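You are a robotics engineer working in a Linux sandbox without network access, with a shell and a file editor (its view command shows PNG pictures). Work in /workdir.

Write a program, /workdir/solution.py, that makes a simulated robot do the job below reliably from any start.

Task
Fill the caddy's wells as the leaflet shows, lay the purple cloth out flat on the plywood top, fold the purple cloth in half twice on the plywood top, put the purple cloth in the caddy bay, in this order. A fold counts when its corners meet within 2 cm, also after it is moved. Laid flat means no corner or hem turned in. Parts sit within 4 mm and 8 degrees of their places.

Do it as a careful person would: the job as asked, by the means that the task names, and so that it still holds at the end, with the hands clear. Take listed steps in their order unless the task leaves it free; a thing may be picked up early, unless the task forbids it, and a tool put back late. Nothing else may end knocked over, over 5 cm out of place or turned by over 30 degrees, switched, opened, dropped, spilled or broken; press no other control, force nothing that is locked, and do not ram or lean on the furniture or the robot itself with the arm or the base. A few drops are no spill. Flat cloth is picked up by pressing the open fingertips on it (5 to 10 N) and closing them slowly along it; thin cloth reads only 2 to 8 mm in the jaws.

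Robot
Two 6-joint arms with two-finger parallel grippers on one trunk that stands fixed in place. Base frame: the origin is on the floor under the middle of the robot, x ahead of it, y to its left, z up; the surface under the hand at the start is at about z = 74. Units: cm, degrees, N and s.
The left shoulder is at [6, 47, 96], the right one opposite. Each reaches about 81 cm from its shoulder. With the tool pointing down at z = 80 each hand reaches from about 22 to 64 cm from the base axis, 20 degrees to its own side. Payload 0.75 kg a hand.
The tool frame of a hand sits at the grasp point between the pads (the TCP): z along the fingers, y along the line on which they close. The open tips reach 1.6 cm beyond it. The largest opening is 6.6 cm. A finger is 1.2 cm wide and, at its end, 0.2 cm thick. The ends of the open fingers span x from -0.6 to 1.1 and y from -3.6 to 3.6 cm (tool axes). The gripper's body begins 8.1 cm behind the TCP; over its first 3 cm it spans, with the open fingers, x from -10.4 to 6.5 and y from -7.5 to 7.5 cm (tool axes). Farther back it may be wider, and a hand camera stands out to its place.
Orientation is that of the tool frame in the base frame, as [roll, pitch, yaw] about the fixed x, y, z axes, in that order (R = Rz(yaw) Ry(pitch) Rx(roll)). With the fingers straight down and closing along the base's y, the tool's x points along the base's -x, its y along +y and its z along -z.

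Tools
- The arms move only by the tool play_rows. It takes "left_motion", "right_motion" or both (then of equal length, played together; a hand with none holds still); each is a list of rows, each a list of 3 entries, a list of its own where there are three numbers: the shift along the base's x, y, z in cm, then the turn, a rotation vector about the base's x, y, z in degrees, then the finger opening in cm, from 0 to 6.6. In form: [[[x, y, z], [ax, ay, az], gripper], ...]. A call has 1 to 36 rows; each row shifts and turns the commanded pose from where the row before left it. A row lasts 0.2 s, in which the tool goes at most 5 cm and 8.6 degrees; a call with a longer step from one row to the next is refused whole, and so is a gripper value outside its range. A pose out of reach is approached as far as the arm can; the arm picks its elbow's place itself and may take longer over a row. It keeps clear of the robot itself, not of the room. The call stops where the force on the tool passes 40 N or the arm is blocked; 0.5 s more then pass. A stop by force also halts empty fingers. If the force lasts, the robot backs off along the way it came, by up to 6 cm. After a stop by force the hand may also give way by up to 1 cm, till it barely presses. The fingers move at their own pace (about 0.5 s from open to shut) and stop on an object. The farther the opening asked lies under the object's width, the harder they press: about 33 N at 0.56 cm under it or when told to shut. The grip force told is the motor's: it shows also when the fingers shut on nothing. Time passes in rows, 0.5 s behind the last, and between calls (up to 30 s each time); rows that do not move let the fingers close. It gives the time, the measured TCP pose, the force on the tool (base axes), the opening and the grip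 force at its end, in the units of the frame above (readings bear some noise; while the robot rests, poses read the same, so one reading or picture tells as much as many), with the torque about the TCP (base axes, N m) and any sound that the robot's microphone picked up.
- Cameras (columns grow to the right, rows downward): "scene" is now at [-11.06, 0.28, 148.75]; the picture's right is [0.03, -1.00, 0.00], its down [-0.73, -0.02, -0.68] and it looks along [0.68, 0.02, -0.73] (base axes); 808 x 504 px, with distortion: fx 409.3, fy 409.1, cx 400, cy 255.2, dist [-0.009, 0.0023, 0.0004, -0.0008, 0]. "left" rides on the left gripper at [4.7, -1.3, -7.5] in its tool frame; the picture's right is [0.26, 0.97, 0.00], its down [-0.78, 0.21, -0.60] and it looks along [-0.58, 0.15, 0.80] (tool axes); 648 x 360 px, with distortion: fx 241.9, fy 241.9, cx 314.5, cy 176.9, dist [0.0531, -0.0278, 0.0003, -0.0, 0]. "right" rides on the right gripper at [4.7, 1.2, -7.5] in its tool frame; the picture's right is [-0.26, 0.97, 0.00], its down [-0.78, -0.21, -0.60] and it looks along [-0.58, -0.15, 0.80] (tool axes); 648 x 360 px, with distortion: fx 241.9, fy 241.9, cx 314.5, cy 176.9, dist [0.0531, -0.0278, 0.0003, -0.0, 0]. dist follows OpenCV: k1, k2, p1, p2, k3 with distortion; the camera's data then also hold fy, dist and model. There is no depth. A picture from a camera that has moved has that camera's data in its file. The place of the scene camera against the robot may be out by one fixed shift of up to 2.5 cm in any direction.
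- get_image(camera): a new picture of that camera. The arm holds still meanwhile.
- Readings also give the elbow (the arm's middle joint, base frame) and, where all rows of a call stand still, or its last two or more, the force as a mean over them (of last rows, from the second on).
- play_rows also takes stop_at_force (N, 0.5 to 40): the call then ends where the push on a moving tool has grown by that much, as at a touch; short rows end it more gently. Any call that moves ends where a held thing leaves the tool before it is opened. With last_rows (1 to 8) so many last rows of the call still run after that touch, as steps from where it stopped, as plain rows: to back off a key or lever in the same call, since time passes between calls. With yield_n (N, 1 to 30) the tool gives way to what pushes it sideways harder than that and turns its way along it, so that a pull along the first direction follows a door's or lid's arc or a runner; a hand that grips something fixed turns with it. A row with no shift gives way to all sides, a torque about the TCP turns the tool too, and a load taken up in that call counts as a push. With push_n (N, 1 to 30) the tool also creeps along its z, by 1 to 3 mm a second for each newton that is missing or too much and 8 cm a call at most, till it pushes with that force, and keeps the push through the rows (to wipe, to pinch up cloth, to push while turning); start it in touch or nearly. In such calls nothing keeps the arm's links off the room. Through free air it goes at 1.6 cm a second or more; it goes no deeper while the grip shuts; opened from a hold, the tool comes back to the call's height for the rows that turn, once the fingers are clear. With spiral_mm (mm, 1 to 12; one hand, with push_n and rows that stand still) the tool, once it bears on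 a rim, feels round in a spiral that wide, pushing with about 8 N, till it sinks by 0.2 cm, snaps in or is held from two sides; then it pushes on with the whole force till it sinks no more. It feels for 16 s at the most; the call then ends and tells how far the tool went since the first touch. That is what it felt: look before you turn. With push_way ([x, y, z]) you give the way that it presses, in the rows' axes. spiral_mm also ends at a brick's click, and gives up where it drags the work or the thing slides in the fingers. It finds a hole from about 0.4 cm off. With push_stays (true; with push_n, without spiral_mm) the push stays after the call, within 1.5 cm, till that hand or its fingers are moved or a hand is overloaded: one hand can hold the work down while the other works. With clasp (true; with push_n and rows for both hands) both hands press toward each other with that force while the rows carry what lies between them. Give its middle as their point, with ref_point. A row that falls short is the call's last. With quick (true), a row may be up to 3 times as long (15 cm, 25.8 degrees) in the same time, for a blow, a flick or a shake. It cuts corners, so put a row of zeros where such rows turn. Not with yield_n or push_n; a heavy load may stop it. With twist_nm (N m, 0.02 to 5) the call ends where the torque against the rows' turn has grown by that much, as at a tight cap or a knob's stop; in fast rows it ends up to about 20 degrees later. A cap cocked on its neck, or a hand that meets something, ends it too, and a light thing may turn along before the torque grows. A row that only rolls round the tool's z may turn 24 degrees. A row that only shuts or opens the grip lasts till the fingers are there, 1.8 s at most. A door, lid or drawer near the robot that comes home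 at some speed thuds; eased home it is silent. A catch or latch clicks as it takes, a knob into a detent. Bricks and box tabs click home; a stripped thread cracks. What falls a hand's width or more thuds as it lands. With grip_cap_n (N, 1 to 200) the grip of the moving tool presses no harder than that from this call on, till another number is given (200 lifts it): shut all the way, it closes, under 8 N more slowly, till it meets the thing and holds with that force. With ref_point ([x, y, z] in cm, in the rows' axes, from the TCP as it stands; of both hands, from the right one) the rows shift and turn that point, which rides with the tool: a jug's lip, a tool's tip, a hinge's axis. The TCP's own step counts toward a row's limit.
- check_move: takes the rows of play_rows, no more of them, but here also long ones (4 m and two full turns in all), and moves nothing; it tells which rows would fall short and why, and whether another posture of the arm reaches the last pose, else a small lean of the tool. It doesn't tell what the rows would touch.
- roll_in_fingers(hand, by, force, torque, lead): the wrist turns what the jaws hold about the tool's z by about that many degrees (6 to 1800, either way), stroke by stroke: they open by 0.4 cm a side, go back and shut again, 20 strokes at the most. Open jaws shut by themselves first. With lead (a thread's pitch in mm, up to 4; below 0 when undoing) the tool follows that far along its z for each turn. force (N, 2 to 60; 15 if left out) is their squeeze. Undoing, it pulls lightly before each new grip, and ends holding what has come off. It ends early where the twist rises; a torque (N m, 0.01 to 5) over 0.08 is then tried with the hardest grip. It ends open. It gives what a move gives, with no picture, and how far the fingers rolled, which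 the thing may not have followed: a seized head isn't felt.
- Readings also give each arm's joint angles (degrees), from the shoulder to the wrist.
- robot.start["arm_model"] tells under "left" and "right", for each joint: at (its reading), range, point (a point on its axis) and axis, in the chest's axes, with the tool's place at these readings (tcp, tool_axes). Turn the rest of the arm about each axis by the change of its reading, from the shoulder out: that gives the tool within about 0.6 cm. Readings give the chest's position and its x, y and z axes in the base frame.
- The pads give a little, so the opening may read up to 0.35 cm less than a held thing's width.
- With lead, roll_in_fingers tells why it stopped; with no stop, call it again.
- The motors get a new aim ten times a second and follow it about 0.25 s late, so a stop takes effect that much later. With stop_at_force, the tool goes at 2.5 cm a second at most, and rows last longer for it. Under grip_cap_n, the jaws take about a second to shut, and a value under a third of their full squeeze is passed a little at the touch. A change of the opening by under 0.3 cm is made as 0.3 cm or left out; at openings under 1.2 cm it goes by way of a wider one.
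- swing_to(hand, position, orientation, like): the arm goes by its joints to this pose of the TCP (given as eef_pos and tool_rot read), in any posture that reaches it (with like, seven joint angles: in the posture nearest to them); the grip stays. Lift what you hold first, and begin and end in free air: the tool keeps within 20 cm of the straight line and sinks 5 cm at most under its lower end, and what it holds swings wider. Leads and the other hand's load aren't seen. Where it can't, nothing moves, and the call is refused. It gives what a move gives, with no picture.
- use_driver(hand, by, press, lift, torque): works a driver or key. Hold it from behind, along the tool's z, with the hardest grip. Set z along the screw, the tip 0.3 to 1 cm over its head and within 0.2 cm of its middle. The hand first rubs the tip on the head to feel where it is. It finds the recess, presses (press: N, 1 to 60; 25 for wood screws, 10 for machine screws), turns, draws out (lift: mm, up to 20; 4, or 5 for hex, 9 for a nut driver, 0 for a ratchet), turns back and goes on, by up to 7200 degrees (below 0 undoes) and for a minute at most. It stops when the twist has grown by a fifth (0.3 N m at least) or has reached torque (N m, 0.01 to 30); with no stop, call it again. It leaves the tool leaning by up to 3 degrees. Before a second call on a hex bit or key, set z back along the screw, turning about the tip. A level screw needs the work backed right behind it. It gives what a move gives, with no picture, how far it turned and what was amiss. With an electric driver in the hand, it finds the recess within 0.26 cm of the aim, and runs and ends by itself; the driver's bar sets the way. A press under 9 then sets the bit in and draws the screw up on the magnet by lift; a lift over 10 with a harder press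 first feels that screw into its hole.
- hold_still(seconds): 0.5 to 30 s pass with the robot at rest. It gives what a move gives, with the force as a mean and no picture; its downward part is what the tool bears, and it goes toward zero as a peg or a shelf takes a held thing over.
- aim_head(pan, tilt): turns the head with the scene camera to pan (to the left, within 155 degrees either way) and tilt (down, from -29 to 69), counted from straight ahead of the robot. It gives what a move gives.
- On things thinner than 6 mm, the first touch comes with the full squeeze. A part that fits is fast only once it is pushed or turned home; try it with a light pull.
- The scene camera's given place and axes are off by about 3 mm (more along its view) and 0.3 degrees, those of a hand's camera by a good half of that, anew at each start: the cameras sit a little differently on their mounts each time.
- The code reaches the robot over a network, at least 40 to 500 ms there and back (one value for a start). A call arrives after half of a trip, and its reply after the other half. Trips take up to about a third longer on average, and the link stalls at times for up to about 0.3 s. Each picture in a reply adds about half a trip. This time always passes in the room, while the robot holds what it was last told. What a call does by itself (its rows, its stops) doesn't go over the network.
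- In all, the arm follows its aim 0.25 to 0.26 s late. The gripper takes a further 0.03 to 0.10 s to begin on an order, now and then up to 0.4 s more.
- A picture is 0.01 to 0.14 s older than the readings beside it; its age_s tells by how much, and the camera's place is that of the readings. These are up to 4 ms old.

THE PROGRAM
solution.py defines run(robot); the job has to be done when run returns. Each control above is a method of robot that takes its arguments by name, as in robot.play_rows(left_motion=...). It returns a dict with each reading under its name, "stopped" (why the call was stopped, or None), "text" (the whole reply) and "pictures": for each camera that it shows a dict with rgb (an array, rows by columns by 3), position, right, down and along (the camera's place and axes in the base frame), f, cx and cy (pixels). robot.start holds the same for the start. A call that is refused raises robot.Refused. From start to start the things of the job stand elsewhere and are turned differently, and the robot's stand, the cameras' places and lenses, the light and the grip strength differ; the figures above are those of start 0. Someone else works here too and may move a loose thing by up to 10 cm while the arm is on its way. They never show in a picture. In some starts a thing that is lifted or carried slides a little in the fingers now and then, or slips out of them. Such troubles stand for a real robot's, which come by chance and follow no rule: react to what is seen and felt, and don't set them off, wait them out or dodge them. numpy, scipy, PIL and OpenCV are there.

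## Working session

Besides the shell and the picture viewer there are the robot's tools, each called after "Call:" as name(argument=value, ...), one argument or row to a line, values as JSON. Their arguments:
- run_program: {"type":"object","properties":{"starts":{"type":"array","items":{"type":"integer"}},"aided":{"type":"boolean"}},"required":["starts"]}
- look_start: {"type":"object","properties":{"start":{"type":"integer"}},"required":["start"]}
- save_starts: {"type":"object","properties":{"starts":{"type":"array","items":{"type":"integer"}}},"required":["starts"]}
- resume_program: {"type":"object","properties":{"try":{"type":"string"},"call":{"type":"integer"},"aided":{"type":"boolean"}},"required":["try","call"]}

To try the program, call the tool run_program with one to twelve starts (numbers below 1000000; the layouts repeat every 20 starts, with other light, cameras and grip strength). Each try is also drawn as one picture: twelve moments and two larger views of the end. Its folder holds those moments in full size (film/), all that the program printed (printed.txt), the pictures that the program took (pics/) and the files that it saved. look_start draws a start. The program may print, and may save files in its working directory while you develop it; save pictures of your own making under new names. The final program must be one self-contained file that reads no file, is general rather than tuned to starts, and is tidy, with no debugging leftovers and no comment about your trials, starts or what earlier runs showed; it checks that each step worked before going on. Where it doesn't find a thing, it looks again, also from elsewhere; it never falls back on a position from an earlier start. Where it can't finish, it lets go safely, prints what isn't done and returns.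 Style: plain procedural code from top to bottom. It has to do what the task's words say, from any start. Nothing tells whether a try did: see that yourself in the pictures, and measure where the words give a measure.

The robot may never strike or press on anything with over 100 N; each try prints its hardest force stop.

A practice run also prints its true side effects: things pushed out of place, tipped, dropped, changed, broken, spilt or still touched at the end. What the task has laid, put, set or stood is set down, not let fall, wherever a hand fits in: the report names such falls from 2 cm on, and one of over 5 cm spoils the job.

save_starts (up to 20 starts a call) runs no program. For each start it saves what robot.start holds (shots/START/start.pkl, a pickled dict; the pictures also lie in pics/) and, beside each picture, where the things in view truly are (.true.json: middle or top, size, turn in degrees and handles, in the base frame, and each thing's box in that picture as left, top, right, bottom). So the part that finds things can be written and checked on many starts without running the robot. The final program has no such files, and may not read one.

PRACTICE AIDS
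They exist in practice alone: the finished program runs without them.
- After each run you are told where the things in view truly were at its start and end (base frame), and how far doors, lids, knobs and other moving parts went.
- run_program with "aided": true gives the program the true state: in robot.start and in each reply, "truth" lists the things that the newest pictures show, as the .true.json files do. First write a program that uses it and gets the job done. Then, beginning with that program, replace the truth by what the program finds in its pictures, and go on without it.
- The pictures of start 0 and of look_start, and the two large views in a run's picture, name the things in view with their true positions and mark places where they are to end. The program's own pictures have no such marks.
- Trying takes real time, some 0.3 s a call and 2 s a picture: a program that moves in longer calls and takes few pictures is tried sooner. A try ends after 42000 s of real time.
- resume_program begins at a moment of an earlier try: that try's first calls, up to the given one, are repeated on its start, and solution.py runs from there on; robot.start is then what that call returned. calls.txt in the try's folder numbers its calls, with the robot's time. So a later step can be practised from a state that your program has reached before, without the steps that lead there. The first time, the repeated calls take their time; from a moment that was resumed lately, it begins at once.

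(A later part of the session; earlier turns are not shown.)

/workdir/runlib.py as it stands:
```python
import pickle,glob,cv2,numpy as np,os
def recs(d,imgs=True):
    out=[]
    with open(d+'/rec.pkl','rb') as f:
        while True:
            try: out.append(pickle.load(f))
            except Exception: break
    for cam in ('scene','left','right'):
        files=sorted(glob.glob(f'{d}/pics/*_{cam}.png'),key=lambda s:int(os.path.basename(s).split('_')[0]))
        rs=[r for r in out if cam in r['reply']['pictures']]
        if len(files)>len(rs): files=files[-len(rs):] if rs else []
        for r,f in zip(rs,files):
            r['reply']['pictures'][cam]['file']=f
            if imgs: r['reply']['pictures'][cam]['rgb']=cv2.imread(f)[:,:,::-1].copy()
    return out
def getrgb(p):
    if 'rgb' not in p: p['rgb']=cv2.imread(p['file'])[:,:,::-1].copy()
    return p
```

```bash
cd /workdir && cat src/motion.py src/dev.py
```

```text
# ------------------------------------------------------------------ moving

HANDS = ("left", "right")
PARK = {"left": np.array([28.0, 58.0, 106.0]), "right": np.array([28.0, -62.0, 106.0])}
FULL_OPEN, LONGEST_REACH = 6.6, 59.6
TIP = np.array([0.65, 0.0, 1.55])


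def take_readings(job, reply):
    for hand in HANDS:
        pos, rot = reading(reply, hand)
        job[hand].update(read=(pos, rot), q=inverse(hand, pos, rot), opening=reply[hand + "_opening"],
                         force=np.array(reply[hand + "_contact_force"], float))
    job["time"] = reply["t"]


def new_job(robot):
    job = {"robot": robot, "table": 74.0, "light": {}, "loose": {}, "seated": set(), "leaflet": None}
    for hand in HANDS:
        pos, rot = reading(robot.start, hand)
        cam = camera_of(robot.start["pictures"][hand])
        job[hand] = {"grip": FULL_OPEN, "errors": np.zeros(len(ERROR_SPREAD)), "sightings": [],
                     "mount": (rot.T @ (cam["pos"] - pos), cam["axes"] @ rot)}
    take_readings(job, robot.start)
    for hand in HANDS:
        forget_command(job, hand)
    return job


def tool_pose(job, hand):
    return true_pose(hand, job[hand]["errors"], job[hand]["q"])


def aimed_pose(job, hand):
    return true_pose(hand, job[hand]["errors"], inverse(hand, *job[hand]["aim"]))


def joints_at(job, hand, pos, rot):
    return joints_for(hand, job[hand]["errors"], np.asarray(pos, float), rot)


def joint_lead(q, slack):
    """How far beyond q the joints must be told to go, against their load and their friction; slack is the way each last turned."""
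    dip, roll, bend = np.radians([q[1] + q[2] - 90, q[3], q[4]])
    on_elbow = 1.2 * np.cos(dip) + 0.23 * (np.cos(dip) * np.cos(bend) - np.sin(dip) * np.sin(bend) * np.cos(roll))
    on_shoulder = 0.68 * math.sin(math.radians(q[1] + ELBOW_OFFSET)) + on_elbow / 3
    return slack * [0.12, 0.12 + 0.72 * abs(on_shoulder), 0.32, 0.1, 0.15, 0.15] - [0, 1.3 * on_shoulder, 0.39 * on_elbow, 0, 0, 0]


def forget_command(job, hand):
    """Take the arm to be told to stay where it is, as it is after a stop."""
    arm, slack = job[hand], np.array([0.0, 1, 1, 0, 0, 0])
    arm.update(aim=arm["read"], slack=slack, lead=joint_lead(arm["q"], slack))


def led_rows(arm, hand, rows, moving):
    """The rows to send so that the arm follows the given ones, each with the arm's state after it.

    A move gets one more row in front, which takes up the joints' friction."""
    aims = [arm["aim"]]
    for shift, turn, _ in rows:
        aims.append((aims[-1][0] + shift, rot_vec(turn) @ aims[-1][1]))
    joints = np.array([inverse(hand, *aim) for aim in aims])
    steps = [(k + 1, joints[k + 1] - joints[k], row[2]) for k, row in enumerate(rows)]
    slack, lead = arm["slack"], arm["lead"]
    command = forward(hand, joints[0] + lead)
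    sent = []
    for k, turning, grip in [(0, *steps[0][1:])] * moving + steps:
        slack = np.clip(slack + turning / 0.05, -1, 1)
        lacking = (joint_lead(joints[k], slack) - lead) * moving
        for share in (1.0, 0.6, 0.3, 0.0):
            pos, rot = forward(hand, joints[k] + lead + share * lacking)
            shift, turn = pos - command[0], vec_rot(rot @ command[1].T)
            excess = max(np.linalg.norm(shift) / 4.97, np.linalg.norm(turn) / 8.55, 1.0)
            if excess == 1.0:
                break
        lead, command = lead + share * lacking, (pos, rot)
        sent.append(([(shift / excess).round(4).tolist(), (turn / excess).round(4).tolist(), float(grip)],
                     {"aim": aims[k], "slack": slack, "lead": lead, "grip": grip}))
    return sent


def play_together(job, motions, **options):
    """Play rows on one or both hands and keep track of where they are aimed. Gives why it stopped early, or None."""
    moving = any(np.any(shift) or np.any(turn) for rows in motions.values() for shift, turn, _ in rows)
    sent = {hand: led_rows(job[hand], hand, rows, moving) for hand, rows in motions.items()}
    for first in range(0, len(next(iter(sent.values()))), 36):
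        chunks = {hand: steps[first:first + 36] for hand, steps in sent.items()}
        reply = job["robot"].play_rows(**options, **{hand + "_motion": [row for row, _ in steps] for hand, steps in chunks.items()})
        take_readings(job, reply)
        job["text"] = reply["text"]  # DEV
        stopped = reply["stopped"] or ("out of reach" if "out of reach" in reply["text"] else None)
        for hand, steps in chunks.items():
            arm = job[hand]
            arm.update(steps[-1][1])
            if "push_n" in options:
                arm["aim"] = (at_height(arm["aim"][0], arm["read"][0][2]), arm["aim"][1])
            if stopped or np.linalg.norm(arm["aim"][0] - arm["read"][0]) > 6.0:
                if not stopped: note("ASTRAY", hand, arm["aim"][0], arm["read"][0])  # DEV
                forget_command(job, hand)
        if stopped:
            note("STOPPED", list(motions), stopped[:90], [(tool_pose(job, h)[0].round(1), job[h]["force"]) for h in motions])
            return stopped
    return None


def play(job, hand, rows, **options):
    return play_together(job, {hand: rows}, **options)


def still_rows(grip, count):
    return [(np.zeros(3), np.zeros(3), grip)] * count


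def leg_poses(hand, start_q, goal_q, count):
    """Poses along a straight line of the TCP, the tool turning as the joints would, kept within the arm's reach."""
    start, goal = forward(hand, start_q)[0], forward(hand, goal_q)[0]
    poses = []
    for share in np.arange(1, count + 1) / count:
        rot = forward(hand, start_q + (goal_q - start_q) * share)[1]
        pos = start + (goal - start) * share
        wrist = pos - rot[:, 2] * HAND_LENGTH - SHOULDER[hand]
        poses.append((pos - unit(wrist) * max(0.0, np.linalg.norm(wrist) - LONGEST_REACH), rot))
    return poses


def leg_rows(hand, aim, goal_q, count, grip):
    poses = [aim] + leg_poses(hand, inverse(hand, *aim), goal_q, count)
    return [(b[0] - a[0], vec_rot(b[1] @ a[1].T), grip) for a, b in zip(poses, poses[1:])], poses[-1]


def move_together(job, paths, grips=None, step=4.0, turn=7.5, rest=0, **options):
    """Take one or both tools through lists of true poses, leg by leg, with at most step cm and turn degrees a row."""
    grips = {hand: job[hand]["grip"] for hand in paths} | (grips or {})
    aims = {hand: job[hand]["aim"] for hand in paths}
    motions = {hand: [] for hand in paths}
    for goals in zip(*paths.values()):
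        joints = {hand: joints_at(job, hand, *goal) for hand, goal in zip(paths, goals)}
        count = 1
        while True:
            legs = {hand: leg_rows(hand, aims[hand], joints[hand], count, grips[hand]) for hand in paths}
            excess = max(max(np.linalg.norm(shift) / step, np.linalg.norm(swing) / turn)
                         for rows, _ in legs.values() for shift, swing, _ in rows)
            if excess <= 1.0 or count > 200:
                break
            count = max(count + 1, int(count * excess))
        for hand, (rows, aim) in legs.items():
            motions[hand] += rows
            aims[hand] = aim
    return play_together(job, {hand: rows + still_rows(grips[hand], rest) for hand, rows in motions.items()}, **options)


def move(job, hand, poses, grip=None, **options):
    return move_together(job, {hand: poses}, None if grip is None else {hand: grip}, **options)


def set_grip(job, hand, grip, rows=2, **options):
    return play(job, hand, still_rows(grip, rows), **options)


def resync(job, hands, gain=1.0):
    """Count further moves from where the resting hands have got to, which takes out their lag."""
    for hand in hands:
        (pos, rot), (read_pos, read_rot) = job[hand]["aim"], job[hand]["read"]
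        job[hand]["aim"] = (pos + gain * (read_pos - pos), rot_vec(gain * vec_rot(read_rot @ rot.T)) @ rot)


def arrive(job, poses, tolerance, tries=3, **options):
    """Bring the hands to these poses, correcting until they are within tolerance of them in the level."""
    for _ in range(tries):
        stopped = move_together(job, {hand: [pose] for hand, pose in poses.items()}, rest=2, **options)
        miss = max(np.linalg.norm((tool_pose(job, hand)[0] - pose[0])[:2]) for hand, pose in poses.items())
        note("arrive", [(tool_pose(job, hand)[0] - pose[0]).round(2).tolist() for hand, pose in poses.items()])
        resync(job, poses, 0.8)
        if miss < tolerance or stopped:
            break
    return miss


def raised(pose, height):
    return pose[0] + height * UP, pose[1]


def backed(pose, distance):
    return pose[0] - distance * pose[1][:, 2], pose[1]


def run_up(job, hand, pose, onward):
    """A pose short of this one, from which every joint arrives turning the way that it will go on."""
    q = joints_at(job, hand, *pose)
    way = joints_at(job, hand, *onward) - q
    return true_pose(hand, job[hand]["errors"], q - np.where(way > -0.05, 1, -1) * np.maximum(np.abs(way), 0.4))


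def withdraw(job, hand, poses, step=2.5):
    """Take the hand out into free air, and make sure that it has got there."""
    move(job, hand, poses, step=step, rest=2)
    short = np.linalg.norm(aimed_pose(job, hand)[0] - tool_pose(job, hand)[0])
    note("withdrawn", tool_pose(job, hand)[0] - aimed_pose(job, hand)[0])
    resync(job, [hand])
    if short > 0.6:
        move(job, hand, poses[-1:], rest=1)


def joint_path(job, hand, start, goal):
    """Poses from start to goal along which every joint turns evenly."""
    first, last = joints_at(job, hand, *start), joints_at(job, hand, *goal)
    probes = [forward(hand, first + (last - first) * share) for share in np.linspace(0, 1, 9)]
    count = max(max(np.linalg.norm(b[0] - a[0]) / 4.2, np.linalg.norm(vec_rot(b[1] @ a[1].T)) / 7.6)
                for a, b in zip(probes, probes[1:])) * 8
    shares = np.linspace(0, 1, int(count) + 2)[1:]
    return [true_pose(hand, job[hand]["errors"], first + (last - first) * share) for share in shares]


def path_clearance(job, poses, points, without=None):
    placed = np.array([pos + points @ rot.T for pos, rot in poses])
    return np.minimum(clearance(job, placed, without), ground_clearance(job, placed)).min(1)


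def path_margin(job, poses, points, without):
    """By how much a path keeps its distance from things: 2 cm, or less near its ends if they lie nearer."""
    poses = poses[:1] + [pose for a, b in zip(poses, poses[1:]) for pose in (((a[0] + b[0]) / 2, a[1]), b)]
    room = path_clearance(job, poses, points, without)
    places = np.array([pos for pos, _ in poses])
    wanted = [room[end] + 0.15 * np.linalg.norm(places - places[end], axis=1) for end in (0, -1)]
    return np.min(room + 0.15 - np.minimum(np.minimum(*wanted), 2.0))


def cross_to(job, hand, goal, grip=None, load=None, rest=0):
    """Take the hand to goal through free air, round or over what is in the way; load is a held part and its pose."""
    points = hand_points(job[hand]["opening"] if load else FULL_OPEN)
    if load:
        points = np.vstack([points] + [load[1] + piece_corners(piece) @ load[2].T for piece in PARTS[load[0]]])
    start = aimed_pose(job, hand)
    halfway = true_pose(hand, job[hand]["errors"], (joints_at(job, hand, *start) + joints_at(job, hand, *goal)) / 2)
    best = (-np.inf,)
    for back, up, ends in ((0, 0, 0), (0, 2, 0), (0, 3, 2), (5, 3, 0), (4, 8, 4), (10, 4, 0), (10, 10, 7), (16, 8, 3)):
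        middle = (np.maximum(halfway[0] + [-back, 0, up], [24, -np.inf, 0]), halfway[1])
        stops = [start] + [raised(start, ends)] * (ends > 0) + [middle] * (up > 0) + [raised(goal, ends)] * (ends > 0) + [goal]
        poses = [pose for a, b in zip(stops, stops[1:]) for pose in joint_path(job, hand, a, b)]
        margin = path_margin(job, [start] + poses, points, load and load[0]) - 0.01 * (back + up + ends)
        best = max(best, (margin, poses), key=lambda choice: choice[0])
        if margin > -0.05:
            break
    if up: note("cross", hand, back, up, best[0])  # DEV
    return move(job, hand, best[1], grip, step=4.8, turn=8.3, rest=rest)


def park(job, hand):
    pose = aimed_pose(job, hand)
    if pose[0][2] < job["table"] + 12:
        move(job, hand, [backed(pose, 3), raised(backed(pose, 6), job["table"] + 8 - pose[0][2])])
    cross_to(job, hand, (PARK[hand], tool_rot(0)))


def hand_look(job, hand):
    """A new picture from the hand's camera, placed by what is known of the arm's errors."""
    arm = job[hand]
    cam = camera_of(job["robot"].get_image(camera=hand)["pictures"][hand])
    rot = cam["axes"].T @ arm["mount"][1]
    pos = cam["pos"] - rot @ arm["mount"][0]
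    arm.update(read=(pos, rot), q=inverse(hand, pos, rot))
    cam.update(hidden=finger_mask(cam, pos, rot, arm["opening"]), q=arm["q"], hand=hand, light=job["light"].get(hand))
    return placed_camera(job, cam)


def placed_camera(job, cam):
    arm = job[cam["hand"]]
    pos, axes = true_camera(cam["hand"], arm["errors"], cam["q"], arm["mount"])
    return dict(cam, pos=pos, axes=axes)


def scene_look(job):
    cam = camera_of(job["robot"].get_image(camera="scene")["pictures"]["scene"])
    return dict(moved(cam, job["scene_error"]), light=job["light"].get("scene"))


def viewing_pose(job, hand, target, distance, rot):
    """The tool pose at which the hand's camera sees target clear of the fingers."""
    eye = job[hand]["mount"][0]
    return np.asarray(target, float) - rot @ (unit([-0.3, -0.08 * eye[1], 0.95]) * distance + eye), rot


# DEV-ONLY
import pickle as _pickle, time as _time
_REC = []
_T0 = _time.time()
_LOG = [None]
DEV_LIMIT = 380


def note(*a):
    if _LOG[0] is None:
        _LOG[0] = open('log.txt', 'a')
    t = _REC[-1]['t'] if _REC else 0
    print('[%d %.0f %.0f]' % (len([r for r in _REC if r['name'] != 'start']), t, _time.time() - _T0),
          *[np.round(x, 2).tolist() if isinstance(x, (np.ndarray, float, np.floating)) else x for x in a], file=_LOG[0], flush=True)


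class _Spy:
    def __init__(self, robot):
        self._r = robot
        self.start = robot.start
        self.Refused = robot.Refused
        self.truth = {}
        self._f = open('rec.pkl', 'wb')
        self._keep('start', {}, robot.start)

    def _keep(self, name, k, r):
        d = {a: b for a, b in r.items() if a != 'pictures'}
        d['pictures'] = {c: {a: b for a, b in p.items() if a != 'rgb'} for c, p in (r.get('pictures') or {}).items()}
        rec = dict(name=name, args=k, reply=d, t=r.get('t', _REC[-1]['t'] if _REC else 0), real=_time.time() - _T0)
        for t in r.get('truth') or []:
            self.truth[t['name']] = t
        _REC.append(rec)
        _pickle.dump(rec, self._f)
        self._f.flush()

    def __getattr__(self, name):
        fn = getattr(self._r, name)

        def call(**k):
            r = fn(**k)
            self._keep(name, k, r)
            return r
        return call


_NAMES = {'tin': 'wax tin', 'blue': 'pocket lube can', 'green': 'tyre sealant bottle', 'red': 'chrome polish bottle', 'teal': 'visor spray bottle', 'orange': 'touch-up paint bottle', 'white': 'spare bulb case'}


def _shift(job):
    if 'shift' not in job:
        T = job['robot'].truth
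        if 'care kit caddy' not in T: return np.zeros(3)
        job['shift'] = job['caddy']['pos'] - at_height(T['care kit caddy']['centre'], 74)
    return job['shift']


def part_error(job, name, pos, rot):
    t = job['robot'].truth.get(_NAMES[name])
    if not t: return None
    return (pos + rot[:, 2] * PARTS[name][-1][2] / 2 - _shift(job) - t['centre']).round(2).tolist(), t['tilt'], round(wrap(heading(rot[:, 0]) - t['yaw'] - 90, part_symmetry(name) or 1e-3))


def well_error(job, name):
    T = job['robot'].truth
    if _NAMES[name] not in T or 'care kit caddy' not in T: return None
    t, c = T[_NAMES[name]], T['care kit caddy']
    local = rot_z(-c['yaw'] - 90) @ (np.array(t['centre']) - c['centre']) - [*WELLS[name][0], PARTS[name][-1][2] / 2 - 1.1]
    return local.round(2).tolist(), t['tilt'], round(wrap(t['yaw'] - c['yaw'], part_symmetry(name) or 1e-3)), 'caddy', c['centre'][:2], c['yaw']


_LAYOUTS = {0: [45.9, 27.6], 1: [45.6, 29.3], 2: [45.5, 37.0], 3: [39.1, 26.7], 4: [45.1, 33.6], 5: [37.9, 32.3], 6: [42.4, 11.0], 7: [36.8, 22.0], 8: [52.5, 27.5], 9: [46.6, 23.2], 10: [47.3, 30.5], 11: [46.6, 36.1], 12: [46.9, 21.9], 13: [53.2, 22.3], 14: [48.6, 28.3], 15: [36.0, 13.9], 16: [48.1, 30.4], 17: [47.9, 20.8], 18: [43.3, 26.2], 19: [51.8, 28.7]}


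def _layout(job):
    t = job['robot'].truth.get('purple cloth')
    return min(_LAYOUTS, key=lambda k: np.linalg.norm(np.subtract(_LAYOUTS[k], t['centre'][:2]))) if t else 0


def _corners(job):
    t = job['robot'].truth.get('purple cloth')
    return None if not t else np.array(t['own_corners']) + _shift(job)


def _see(job, share, span, idle):
    c = _corners(job)
    if c is None: return note('SEE', share, span, idle)
    t = job['robot'].truth['purple cloth']
    note('SEE', share, span, idle, 'open', t['lies_open'], 'top', t['top_z'], c.round(1), 'sides', np.linalg.norm(c - np.roll(c, 1, 0), axis=1).round(1))


def _spots(job, spots):
    c = _corners(job)
    if c is None: return
    for h, s in spots.items():
        d = np.linalg.norm(c[:, :2] - s, axis=1)
        note('SPOT', h, s, 'to corners', d.round(2))


def _gaps(job, tag):
    c = _corners(job)
    if c is None: return
    note('GAPS', tag, [round(float(np.linalg.norm(c[i] - c[j])), 1) for i, j in ((0, 1), (2, 3), (0, 3), (1, 2), (0, 2), (1, 3))], c.round(1), 'top', job['robot'].truth['purple cloth']['top_z'])


def _peek(job, tag, hands=()):
    for h in hands: hand_look(job, h)
    scene_look(job)
    _gaps(job, tag)
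    note('PEEK', tag, [(h, fingertips(job, h).round(1).tolist(), job[h]['opening']) for h in HANDS])


def _closeups(job, hand, xy, yaw, tag):
    rot = pinch_rot(job, hand, xy, yaw, range(0, 360, 15))[1]
    close_outline(job, hand, xy, 22, rot)
    _gaps(job, tag)


def _flaps(job, tag, hands, yaw, look=False):
    if look:
        for h in hands: hand_look(job, h)
        scene_look(job)
    c = _corners(job)
    if c is None: return
    for h in hands:
        tip = fingertips(job, h)
        local = np.c_[turned(c[:, :2] - tip[:2], -yaw), c[:, 2] - 74.1]
        near = np.argsort(np.linalg.norm(local[:, :2], axis=1))[:2] if len(hands) > 1 else range(4)
        note('FLAPS', tag, h, 'tip', tip.round(1), 'hold', job[h]['opening'], ' '.join('%s%s' % ('ABCD'[k], local[k].round(1).tolist()) for k in sorted(near)), 'top', job['robot'].truth['purple cloth']['top_z'])
```

```bash
cd /workdir; ls runs | tail -40; nproc; free -g
```

```text
025_start8
026_start0
026_start1
026_start11
026_start13
026_start14
026_start18
026_start19
026_start2
026_start3
026_start5
026_start7
026_start9
027_start18
028_start18
029_start18
030_start0
030_start1
030_start10
030_start12
030_start15
030_start16
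030_start17
030_start2
030_start4
030_start6
030_start7
030_start8
031_start41
031_start42
031_start43
031_start45
031_start47
031_start49
031_start51
031_start53
031_start54
031_start56
031_start58
031_start59
2
               total        used        free      shared  buff/cache   available
Mem:               3           0           3           0           0           3
Swap:              0           0           0
```

```bash
cd /workdir && cat rv.py dev0.py | head -120; grep -h "STRIP\|GAPS fold\|GAPS tidied\|GAPS bay\|measures\|\] box" runs/031_start5[368]/log.txt runs/031_start49/log.txt | cut -c1-260 | head -120
```

```text
# rv.py cols scale RUNDIR:rec[@x0,y0,x1,y1] ... : raw pictures of given records
from dev0 import *
cols,sc=int(sys.argv[1]),float(sys.argv[2]);out=[];C={}
for a in sys.argv[3:]:
    a,*crop=a.split('@');d,ii=a.split(':')
    R=C.setdefault(d,None) or recs('runs/'+d,False);C[d]=R
    for i in ii.split(','):
        for c,p in R[int(i)]['reply']['pictures'].items():
            im=getrgb(p)['rgb']
            if crop: x0,y0,x1,y1=map(int,crop[0].split(','));im=im[y0:y1,x0:x1]
            im=cv2.resize(im,None,fx=sc,fy=sc,interpolation=cv2.INTER_CUBIC);im=np.clip(im*(170/max(np.percentile(im.mean(2),90),1)),0,255).astype(np.uint8)
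            cv2.putText(im,'%s/%s %s'%(d[9:],i,c),(3,12),0,.45,(255,255,0),1);out.append(im)
grid(out,cols)
import time,types,sys,lib0,pickle
from runlib import *
for _f in open('/workdir/src/ORDER').read().split(): exec(compile(open(f'/workdir/src/{_f}.py').read(),_f+'.py','exec'))
np.set_printoptions(precision=2,suppress=True,linewidth=200)
def note(*a): pass
def grid(ims,cols,f='tmp/a.png'):
    H=max(i.shape[0] for i in ims);W=max(i.shape[1] for i in ims)
    ims=[np.pad(i,((0,H-i.shape[0]),(0,W-i.shape[1]),(0,0))) for i in ims]
    while len(ims)%cols: ims.append(ims[0]*0)
    cv2.imwrite(f,np.vstack([np.hstack(ims[k:k+cols]) for k in range(0,len(ims),cols)])[:,:,::-1])
def cloth_tile(cam,t,label,size=260,half=24,shift=0):
    o=outline_of(cam,74.3)
    if o is None: return np.zeros((size,size,3),np.uint8)
    c=(o.max(0)+o.min(0))/2;cell=2*half/size
    im=top_view(cam,cam['rgb'],(c[0]-half,c[0]+half-cell/2),(c[1]-half,c[1]+half-cell/2),74.3,cell)[0][::-1,::-1].copy()
    im=np.clip(im*(150/max(np.percentile(im.mean(2),80),1)),0,255).astype(np.uint8)
    px=lambda p:tuple(int(round(v)) for v in (size-1-(p[1]-c[1]+half)/cell,size-1-(p[0]-c[0]+half)/cell))
    for p in o[::4]: cv2.circle(im,px(p),0,(255,255,255),-1)
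    for k in tips_of(o):
        cv2.line(im,px(k['xy']),px(k['xy']+direction(k['inward'])*2),(255,0,0),1);cv2.putText(im,'%d'%k['angle'],px(k['xy']-direction(k['inward'])*2+[-.5,1.5]),0,.33,(0,0,0),1)
    if t:
        for j,p in enumerate(np.array(t['own_corners'])+shift): cv2.circle(im,px(p),3,(0,255,0),1)
    cv2.putText(im,'%s %.2f/%s'%(label,area_of(o)/784,t['lies_open'] if t else ''),(3,12),0,.42,(255,255,0),1)
    return im
def cloth_of(r):
    t=[t for t in r['reply'].get('truth',[]) if t['name']=='purple cloth'];return t[0] if t else None
def square_tile(cam,t,label,size=260,half=26):
    o=outline_of(cam,74.3)
    im=cloth_tile(cam,t,label,size,half)
    if o is None: return im
    c=(o.max(0)+o.min(0))/2;cell=2*half/size
    px=lambda p:tuple(int(round(v)) for v in (size-1-(p[1]-c[1]+half)/cell,size-1-(p[0]-c[0]+half)/cell))
    m,yaw,sc=fit_square(o)
    cv2.polylines(im,[np.array([px(p) for p in box_corners(m,yaw,(28,28))])],True,(0,255,255),1)
    G=gaps_of(o,m,yaw)
    cv2.putText(im,'%.0f %s'%(sc,[round(g['depth'],1) for g in G[:4]]),(3,size-5),0,.42,(0,0,0),1)
    return im
[128 311 1487] GAPS fold1 [29.7, 29.8, 0.6, 1.1, 29.7, 29.8] [[43.2, 0.2, 74.6], [41.1, 29.8, 74.4], [42.2, 29.9, 74.1], [42.9, 0.1, 74.1]] top 76.6
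[130 315 1496] STRIP
[130 315 1496] measures [15.27, 30.07]
[137 333 1583] box (array([35.86710729, 47.35835019]), np.float64(-1.1849498179001468), array([14.88485654, 30.12237258])) 0.63
[154 358 1737] box (array([35.81678858, 39.18465839]), np.float64(-1.5774739676428873), array([15.34987086, 15.5247169 ])) 0.89
[154 358 1737] GAPS fold2 [2.1, 1.0, 0.6, 1.2, 1.2, 1.7] [[42.8, 32.3, 74.6], [41.1, 31.1, 74.3], [42.2, 31.3, 74.6], [42.4, 32.2, 74.1]] top 76.2
[166 371 1816] box (array([35.745002  , 39.47288251]), np.float64(-0.4095844629453853), array([15.37666616, 15.55996539])) 1.0
[166 371 1816] GAPS tidied [2.1, 1.0, 0.5, 1.3, 1.0, 1.9] [[42.9, 32.7, 74.5], [41.2, 31.4, 74.4], [42.4, 31.8, 74.6], [42.6, 32.6, 74.1]] top 76.2
[166 371 1816] measures [15.38, 15.56]
[173 388 1929] box (array([35.39800516, 44.74377641]), np.float64(9.472720166651811), array([15.3406805 , 15.36958304])) 0.9
[180 403 2039] box (array([35.83437896, 50.09283068]), np.float64(8.690414100075895), array([15.25324207, 15.44692226])) 1.0
[187 419 2120] box (array([36.17620304, 54.89099677]), np.float64(-0.17963791875120896), array([15.32603662, 15.54647375])) 1.0
[211 456 2464] box (array([ 39.54045366, -15.40703469]), np.float64(-2.941983287340272), array([15.98795144, 16.07724799])) 1.0
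[211 456 2464] GAPS bay [1.5, 0.6, 0.4, 1.5, 0.5, 1.3] [[32.2, -7.1, 74.7], [33.7, -6.8, 74.8], [32.4, -7.5, 75.0], [32.5, -7.1, 74.5]] top 77.1
[155 386 2249] GAPS fold1 [29.7, 29.2, 1.3, 1.0, 29.0, 29.8] [[42.9, 38.9, 74.1], [40.6, 9.3, 74.1], [41.3, 9.9, 74.5], [41.7, 39.1, 74.6]] top 75.8
[157 390 2261] STRIP
[157 390 2261] measures [15.1, 30.37]
[164 407 2401] box (array([35.23569452, 56.75055253]), np.float64(-0.7378837816845804), array([14.7952125 , 30.23908975])) 0.67
[181 433 2600] box (array([35.40000311, 48.99550008]), np.float64(-1.6451192605023954), array([15.61732283, 15.03476933])) 0.96
[181 433 2600] GAPS fold2 [2.9, 1.2, 1.5, 0.9, 2.1, 1.7] [[42.2, 42.4, 76.0], [40.5, 41.0, 74.1], [41.2, 41.6, 74.3], [40.9, 42.3, 75.2]] top 76.9
[193 445 2693] box (array([35.1081318 , 48.87004398]), np.float64(1.6204424984393515), array([15.61090569, 15.07064817])) 1.0
[193 445 2693] GAPS tidied [2.5, 0.6, 1.2, 1.0, 1.5, 1.4] [[42.8, 42.7, 75.0], [41.0, 41.3, 74.1], [41.7, 42.0, 74.3], [41.7, 42.3, 74.8]] top 76.9
[193 445 2693] measures [15.61, 15.07]
[200 462 2848] box (array([35.09923032, 54.34462699]), np.float64(8.43965302657658), array([15.1736197 , 15.63641637])) 0.95
[207 477 2991] box (array([35.48993789, 59.78930214]), np.float64(8.303117602251332), array([15.5660661 , 15.16317348])) 1.0
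[214 493 3120] box (array([35.22874232, 64.98796958]), np.float64(1.1465846049966335), array([15.58264148, 14.9294178 ])) 1.0
[238 528 3468] box (array([35.30312144, -4.80707268]), np.float64(-3.989159142473137), array([15.67644757, 15.23300434])) 0.93
[238 528 3468] GAPS bay [2.8, 1.1, 1.1, 0.8, 2.0, 1.8] [[27.6, 2.0, 74.9], [29.8, 3.5, 74.1], [29.1, 3.3, 74.4], [28.6, 2.4, 74.8]] top 76.4
[123 270 1467] GAPS fold1 [1.8, 1.8, 29.5, 29.5, 30.6, 28.3] [[41.7, 33.9, 74.2], [43.0, 32.7, 74.1], [40.3, 3.3, 74.1], [41.7, 4.4, 74.2]] top 75.6
[125 274 1475] STRIP
[125 274 1475] measures [14.62, 30.46]
[132 291 1557] box (array([34.89259289, 51.84011857]), np.float64(-0.26594143080359534), array([14.53830139, 30.24713443])) 0.64
[149 315 1680] box (array([34.91731608, 44.20471821]), np.float64(-1.2381148397671646), array([14.87288216, 15.41682281])) 1.0
[149 315 1680] GAPS fold2 [2.2, 2.0, 1.7, 2.8, 0.8, 1.4] [[40.9, 36.1, 74.8], [42.0, 37.9, 75.3], [40.5, 35.9, 74.1], [42.1, 37.1, 74.1]] top 76.6
[161 326 1752] box (array([34.97871513, 44.34906828]), np.float64(-1.8408339379272332), array([14.92715771, 15.40167031])) 1.0
[161 326 1752] GAPS tidied [2.1, 2.0, 1.7, 2.7, 0.7, 1.3] [[41.0, 36.2, 74.7], [42.1, 37.9, 75.2], [40.6, 36.0, 74.1], [42.2, 37.2, 74.1]] top 76.5
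[161 326 1752] measures [14.93, 15.4]
[168 344 1864] box (array([35.53722034, 49.7395137 ]), np.float64(6.936184144225136), array([15.16289506, 15.05293014])) 0.96
[175 360 1940] box (array([35.33838236, 55.61064535]), np.float64(8.144673589276161), array([15.59663669, 15.24890947])) 1.0
[182 376 2020] box (array([35.16370552, 59.90579592]), np.float64(-0.46893706672031177), array([15.5887292 , 15.20933578])) 1.0
[206 408 2235] box (array([ 35.65815144, -10.53440249]), np.float64(-0.4742556166026898), array([15.72015141, 16.80102663])) 1.0
[206 408 2235] GAPS bay [2.6, 2.1, 1.4, 3.7, 1.1, 2.0] [[29.6, -2.1, 75.1], [28.1, -4.2, 75.5], [30.1, -1.3, 74.5], [28.4, -2.5, 74.5]] top 76.6
[98 221 1113] GAPS fold1 [2.5, 2.0, 29.7, 29.7, 31.4, 28.0] [[41.7, 40.8, 74.1], [43.5, 39.0, 74.2], [40.9, 9.4, 74.1], [41.6, 11.1, 74.8]] top 76.2
[100 224 1121] STRIP
[100 224 1121] measures [15.1, 31.03]
[152 351 1720] GAPS fold1 [2.1, 2.9, 29.5, 29.8, 31.1, 28.0] [[41.9, 40.6, 75.0], [43.2, 39.2, 74.2], [41.4, 9.5, 74.1], [43.7, 11.2, 74.4]] top 75.7
[154 355 1728] STRIP
[154 355 1728] measures [15.54, 30.91]
[245 570 2780] GAPS fold1 [29.6, 29.3, 2.0, 2.0, 28.1, 30.7] [[42.0, 9.7, 74.9], [41.8, 39.3, 74.1], [43.1, 37.8, 74.1], [40.6, 8.6, 74.1]] top 77.1
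[247 574 2789] STRIP
[247 574 2789] measures [15.13, 30.57]
[254 591 2892] box (array([35.27098919, 56.42244111]), np.float64(-0.8964736221270893), array([14.72994848, 30.63517584])) 0.63
[271 615 3066] box (array([35.45573298, 48.58832264]), np.float64(-1.7211278920459283), array([15.68130745, 15.13467826])) 0.96
[271 615 3066] GAPS fold2 [3.1, 3.2, 2.1, 3.6, 1.3, 2.2] [[42.1, 41.4, 74.4], [39.1, 42.0, 74.4], [42.6, 42.1, 75.4], [40.4, 40.2, 74.1]] top 76.9
[283 627 3183] box (array([35.60195514, 48.68412448]), np.float64(-1.292688925261112), array([15.5765867 , 15.27959148])) 1.0
[283 627 3183] GAPS tidied [3.2, 3.0, 2.1, 3.5, 0.9, 2.5] [[42.5, 41.6, 74.5], [39.4, 42.5, 74.4], [42.9, 42.4, 74.7], [40.8, 40.4, 74.1]] top 76.9
[283 627 3183] measures [15.58, 15.28]
[290 644 3334] box (array([35.58824336, 53.98009396]), np.float64(7.966798809559282), array([15.24550852, 15.55551223])) 0.93
[297 659 3471] box (array([35.89220952, 59.81308989]), np.float64(9.700830149954855), array([15.54789738, 15.24938711])) 0.95
[304 674 3592] box (array([35.78544897, 64.29894641]), np.float64(-0.14988523460966063), array([15.6446398 , 15.18736068])) 1.0
[329 708 3871] box (array([38.89818441, -5.92402843]), np.float64(-3.3344788040384588), array([16.21078639, 16.49165065])) 1.0
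[329 708 3871] GAPS bay [3.1, 3.8, 2.0, 3.6, 2.0, 2.9] [[32.0, 2.1, 75.1], [34.6, 0.4, 74.9], [31.1, 0.4, 75.6], [33.6, 3.1, 74.5]] top 77.0
```

```bash
cd /workdir && python3 rv.py 2 1.5 031_start53:130,154 031_start58:125,149 031_start49:100,271 && cp tmp/a.png tmp/b.png
```

```text
(no output)
```

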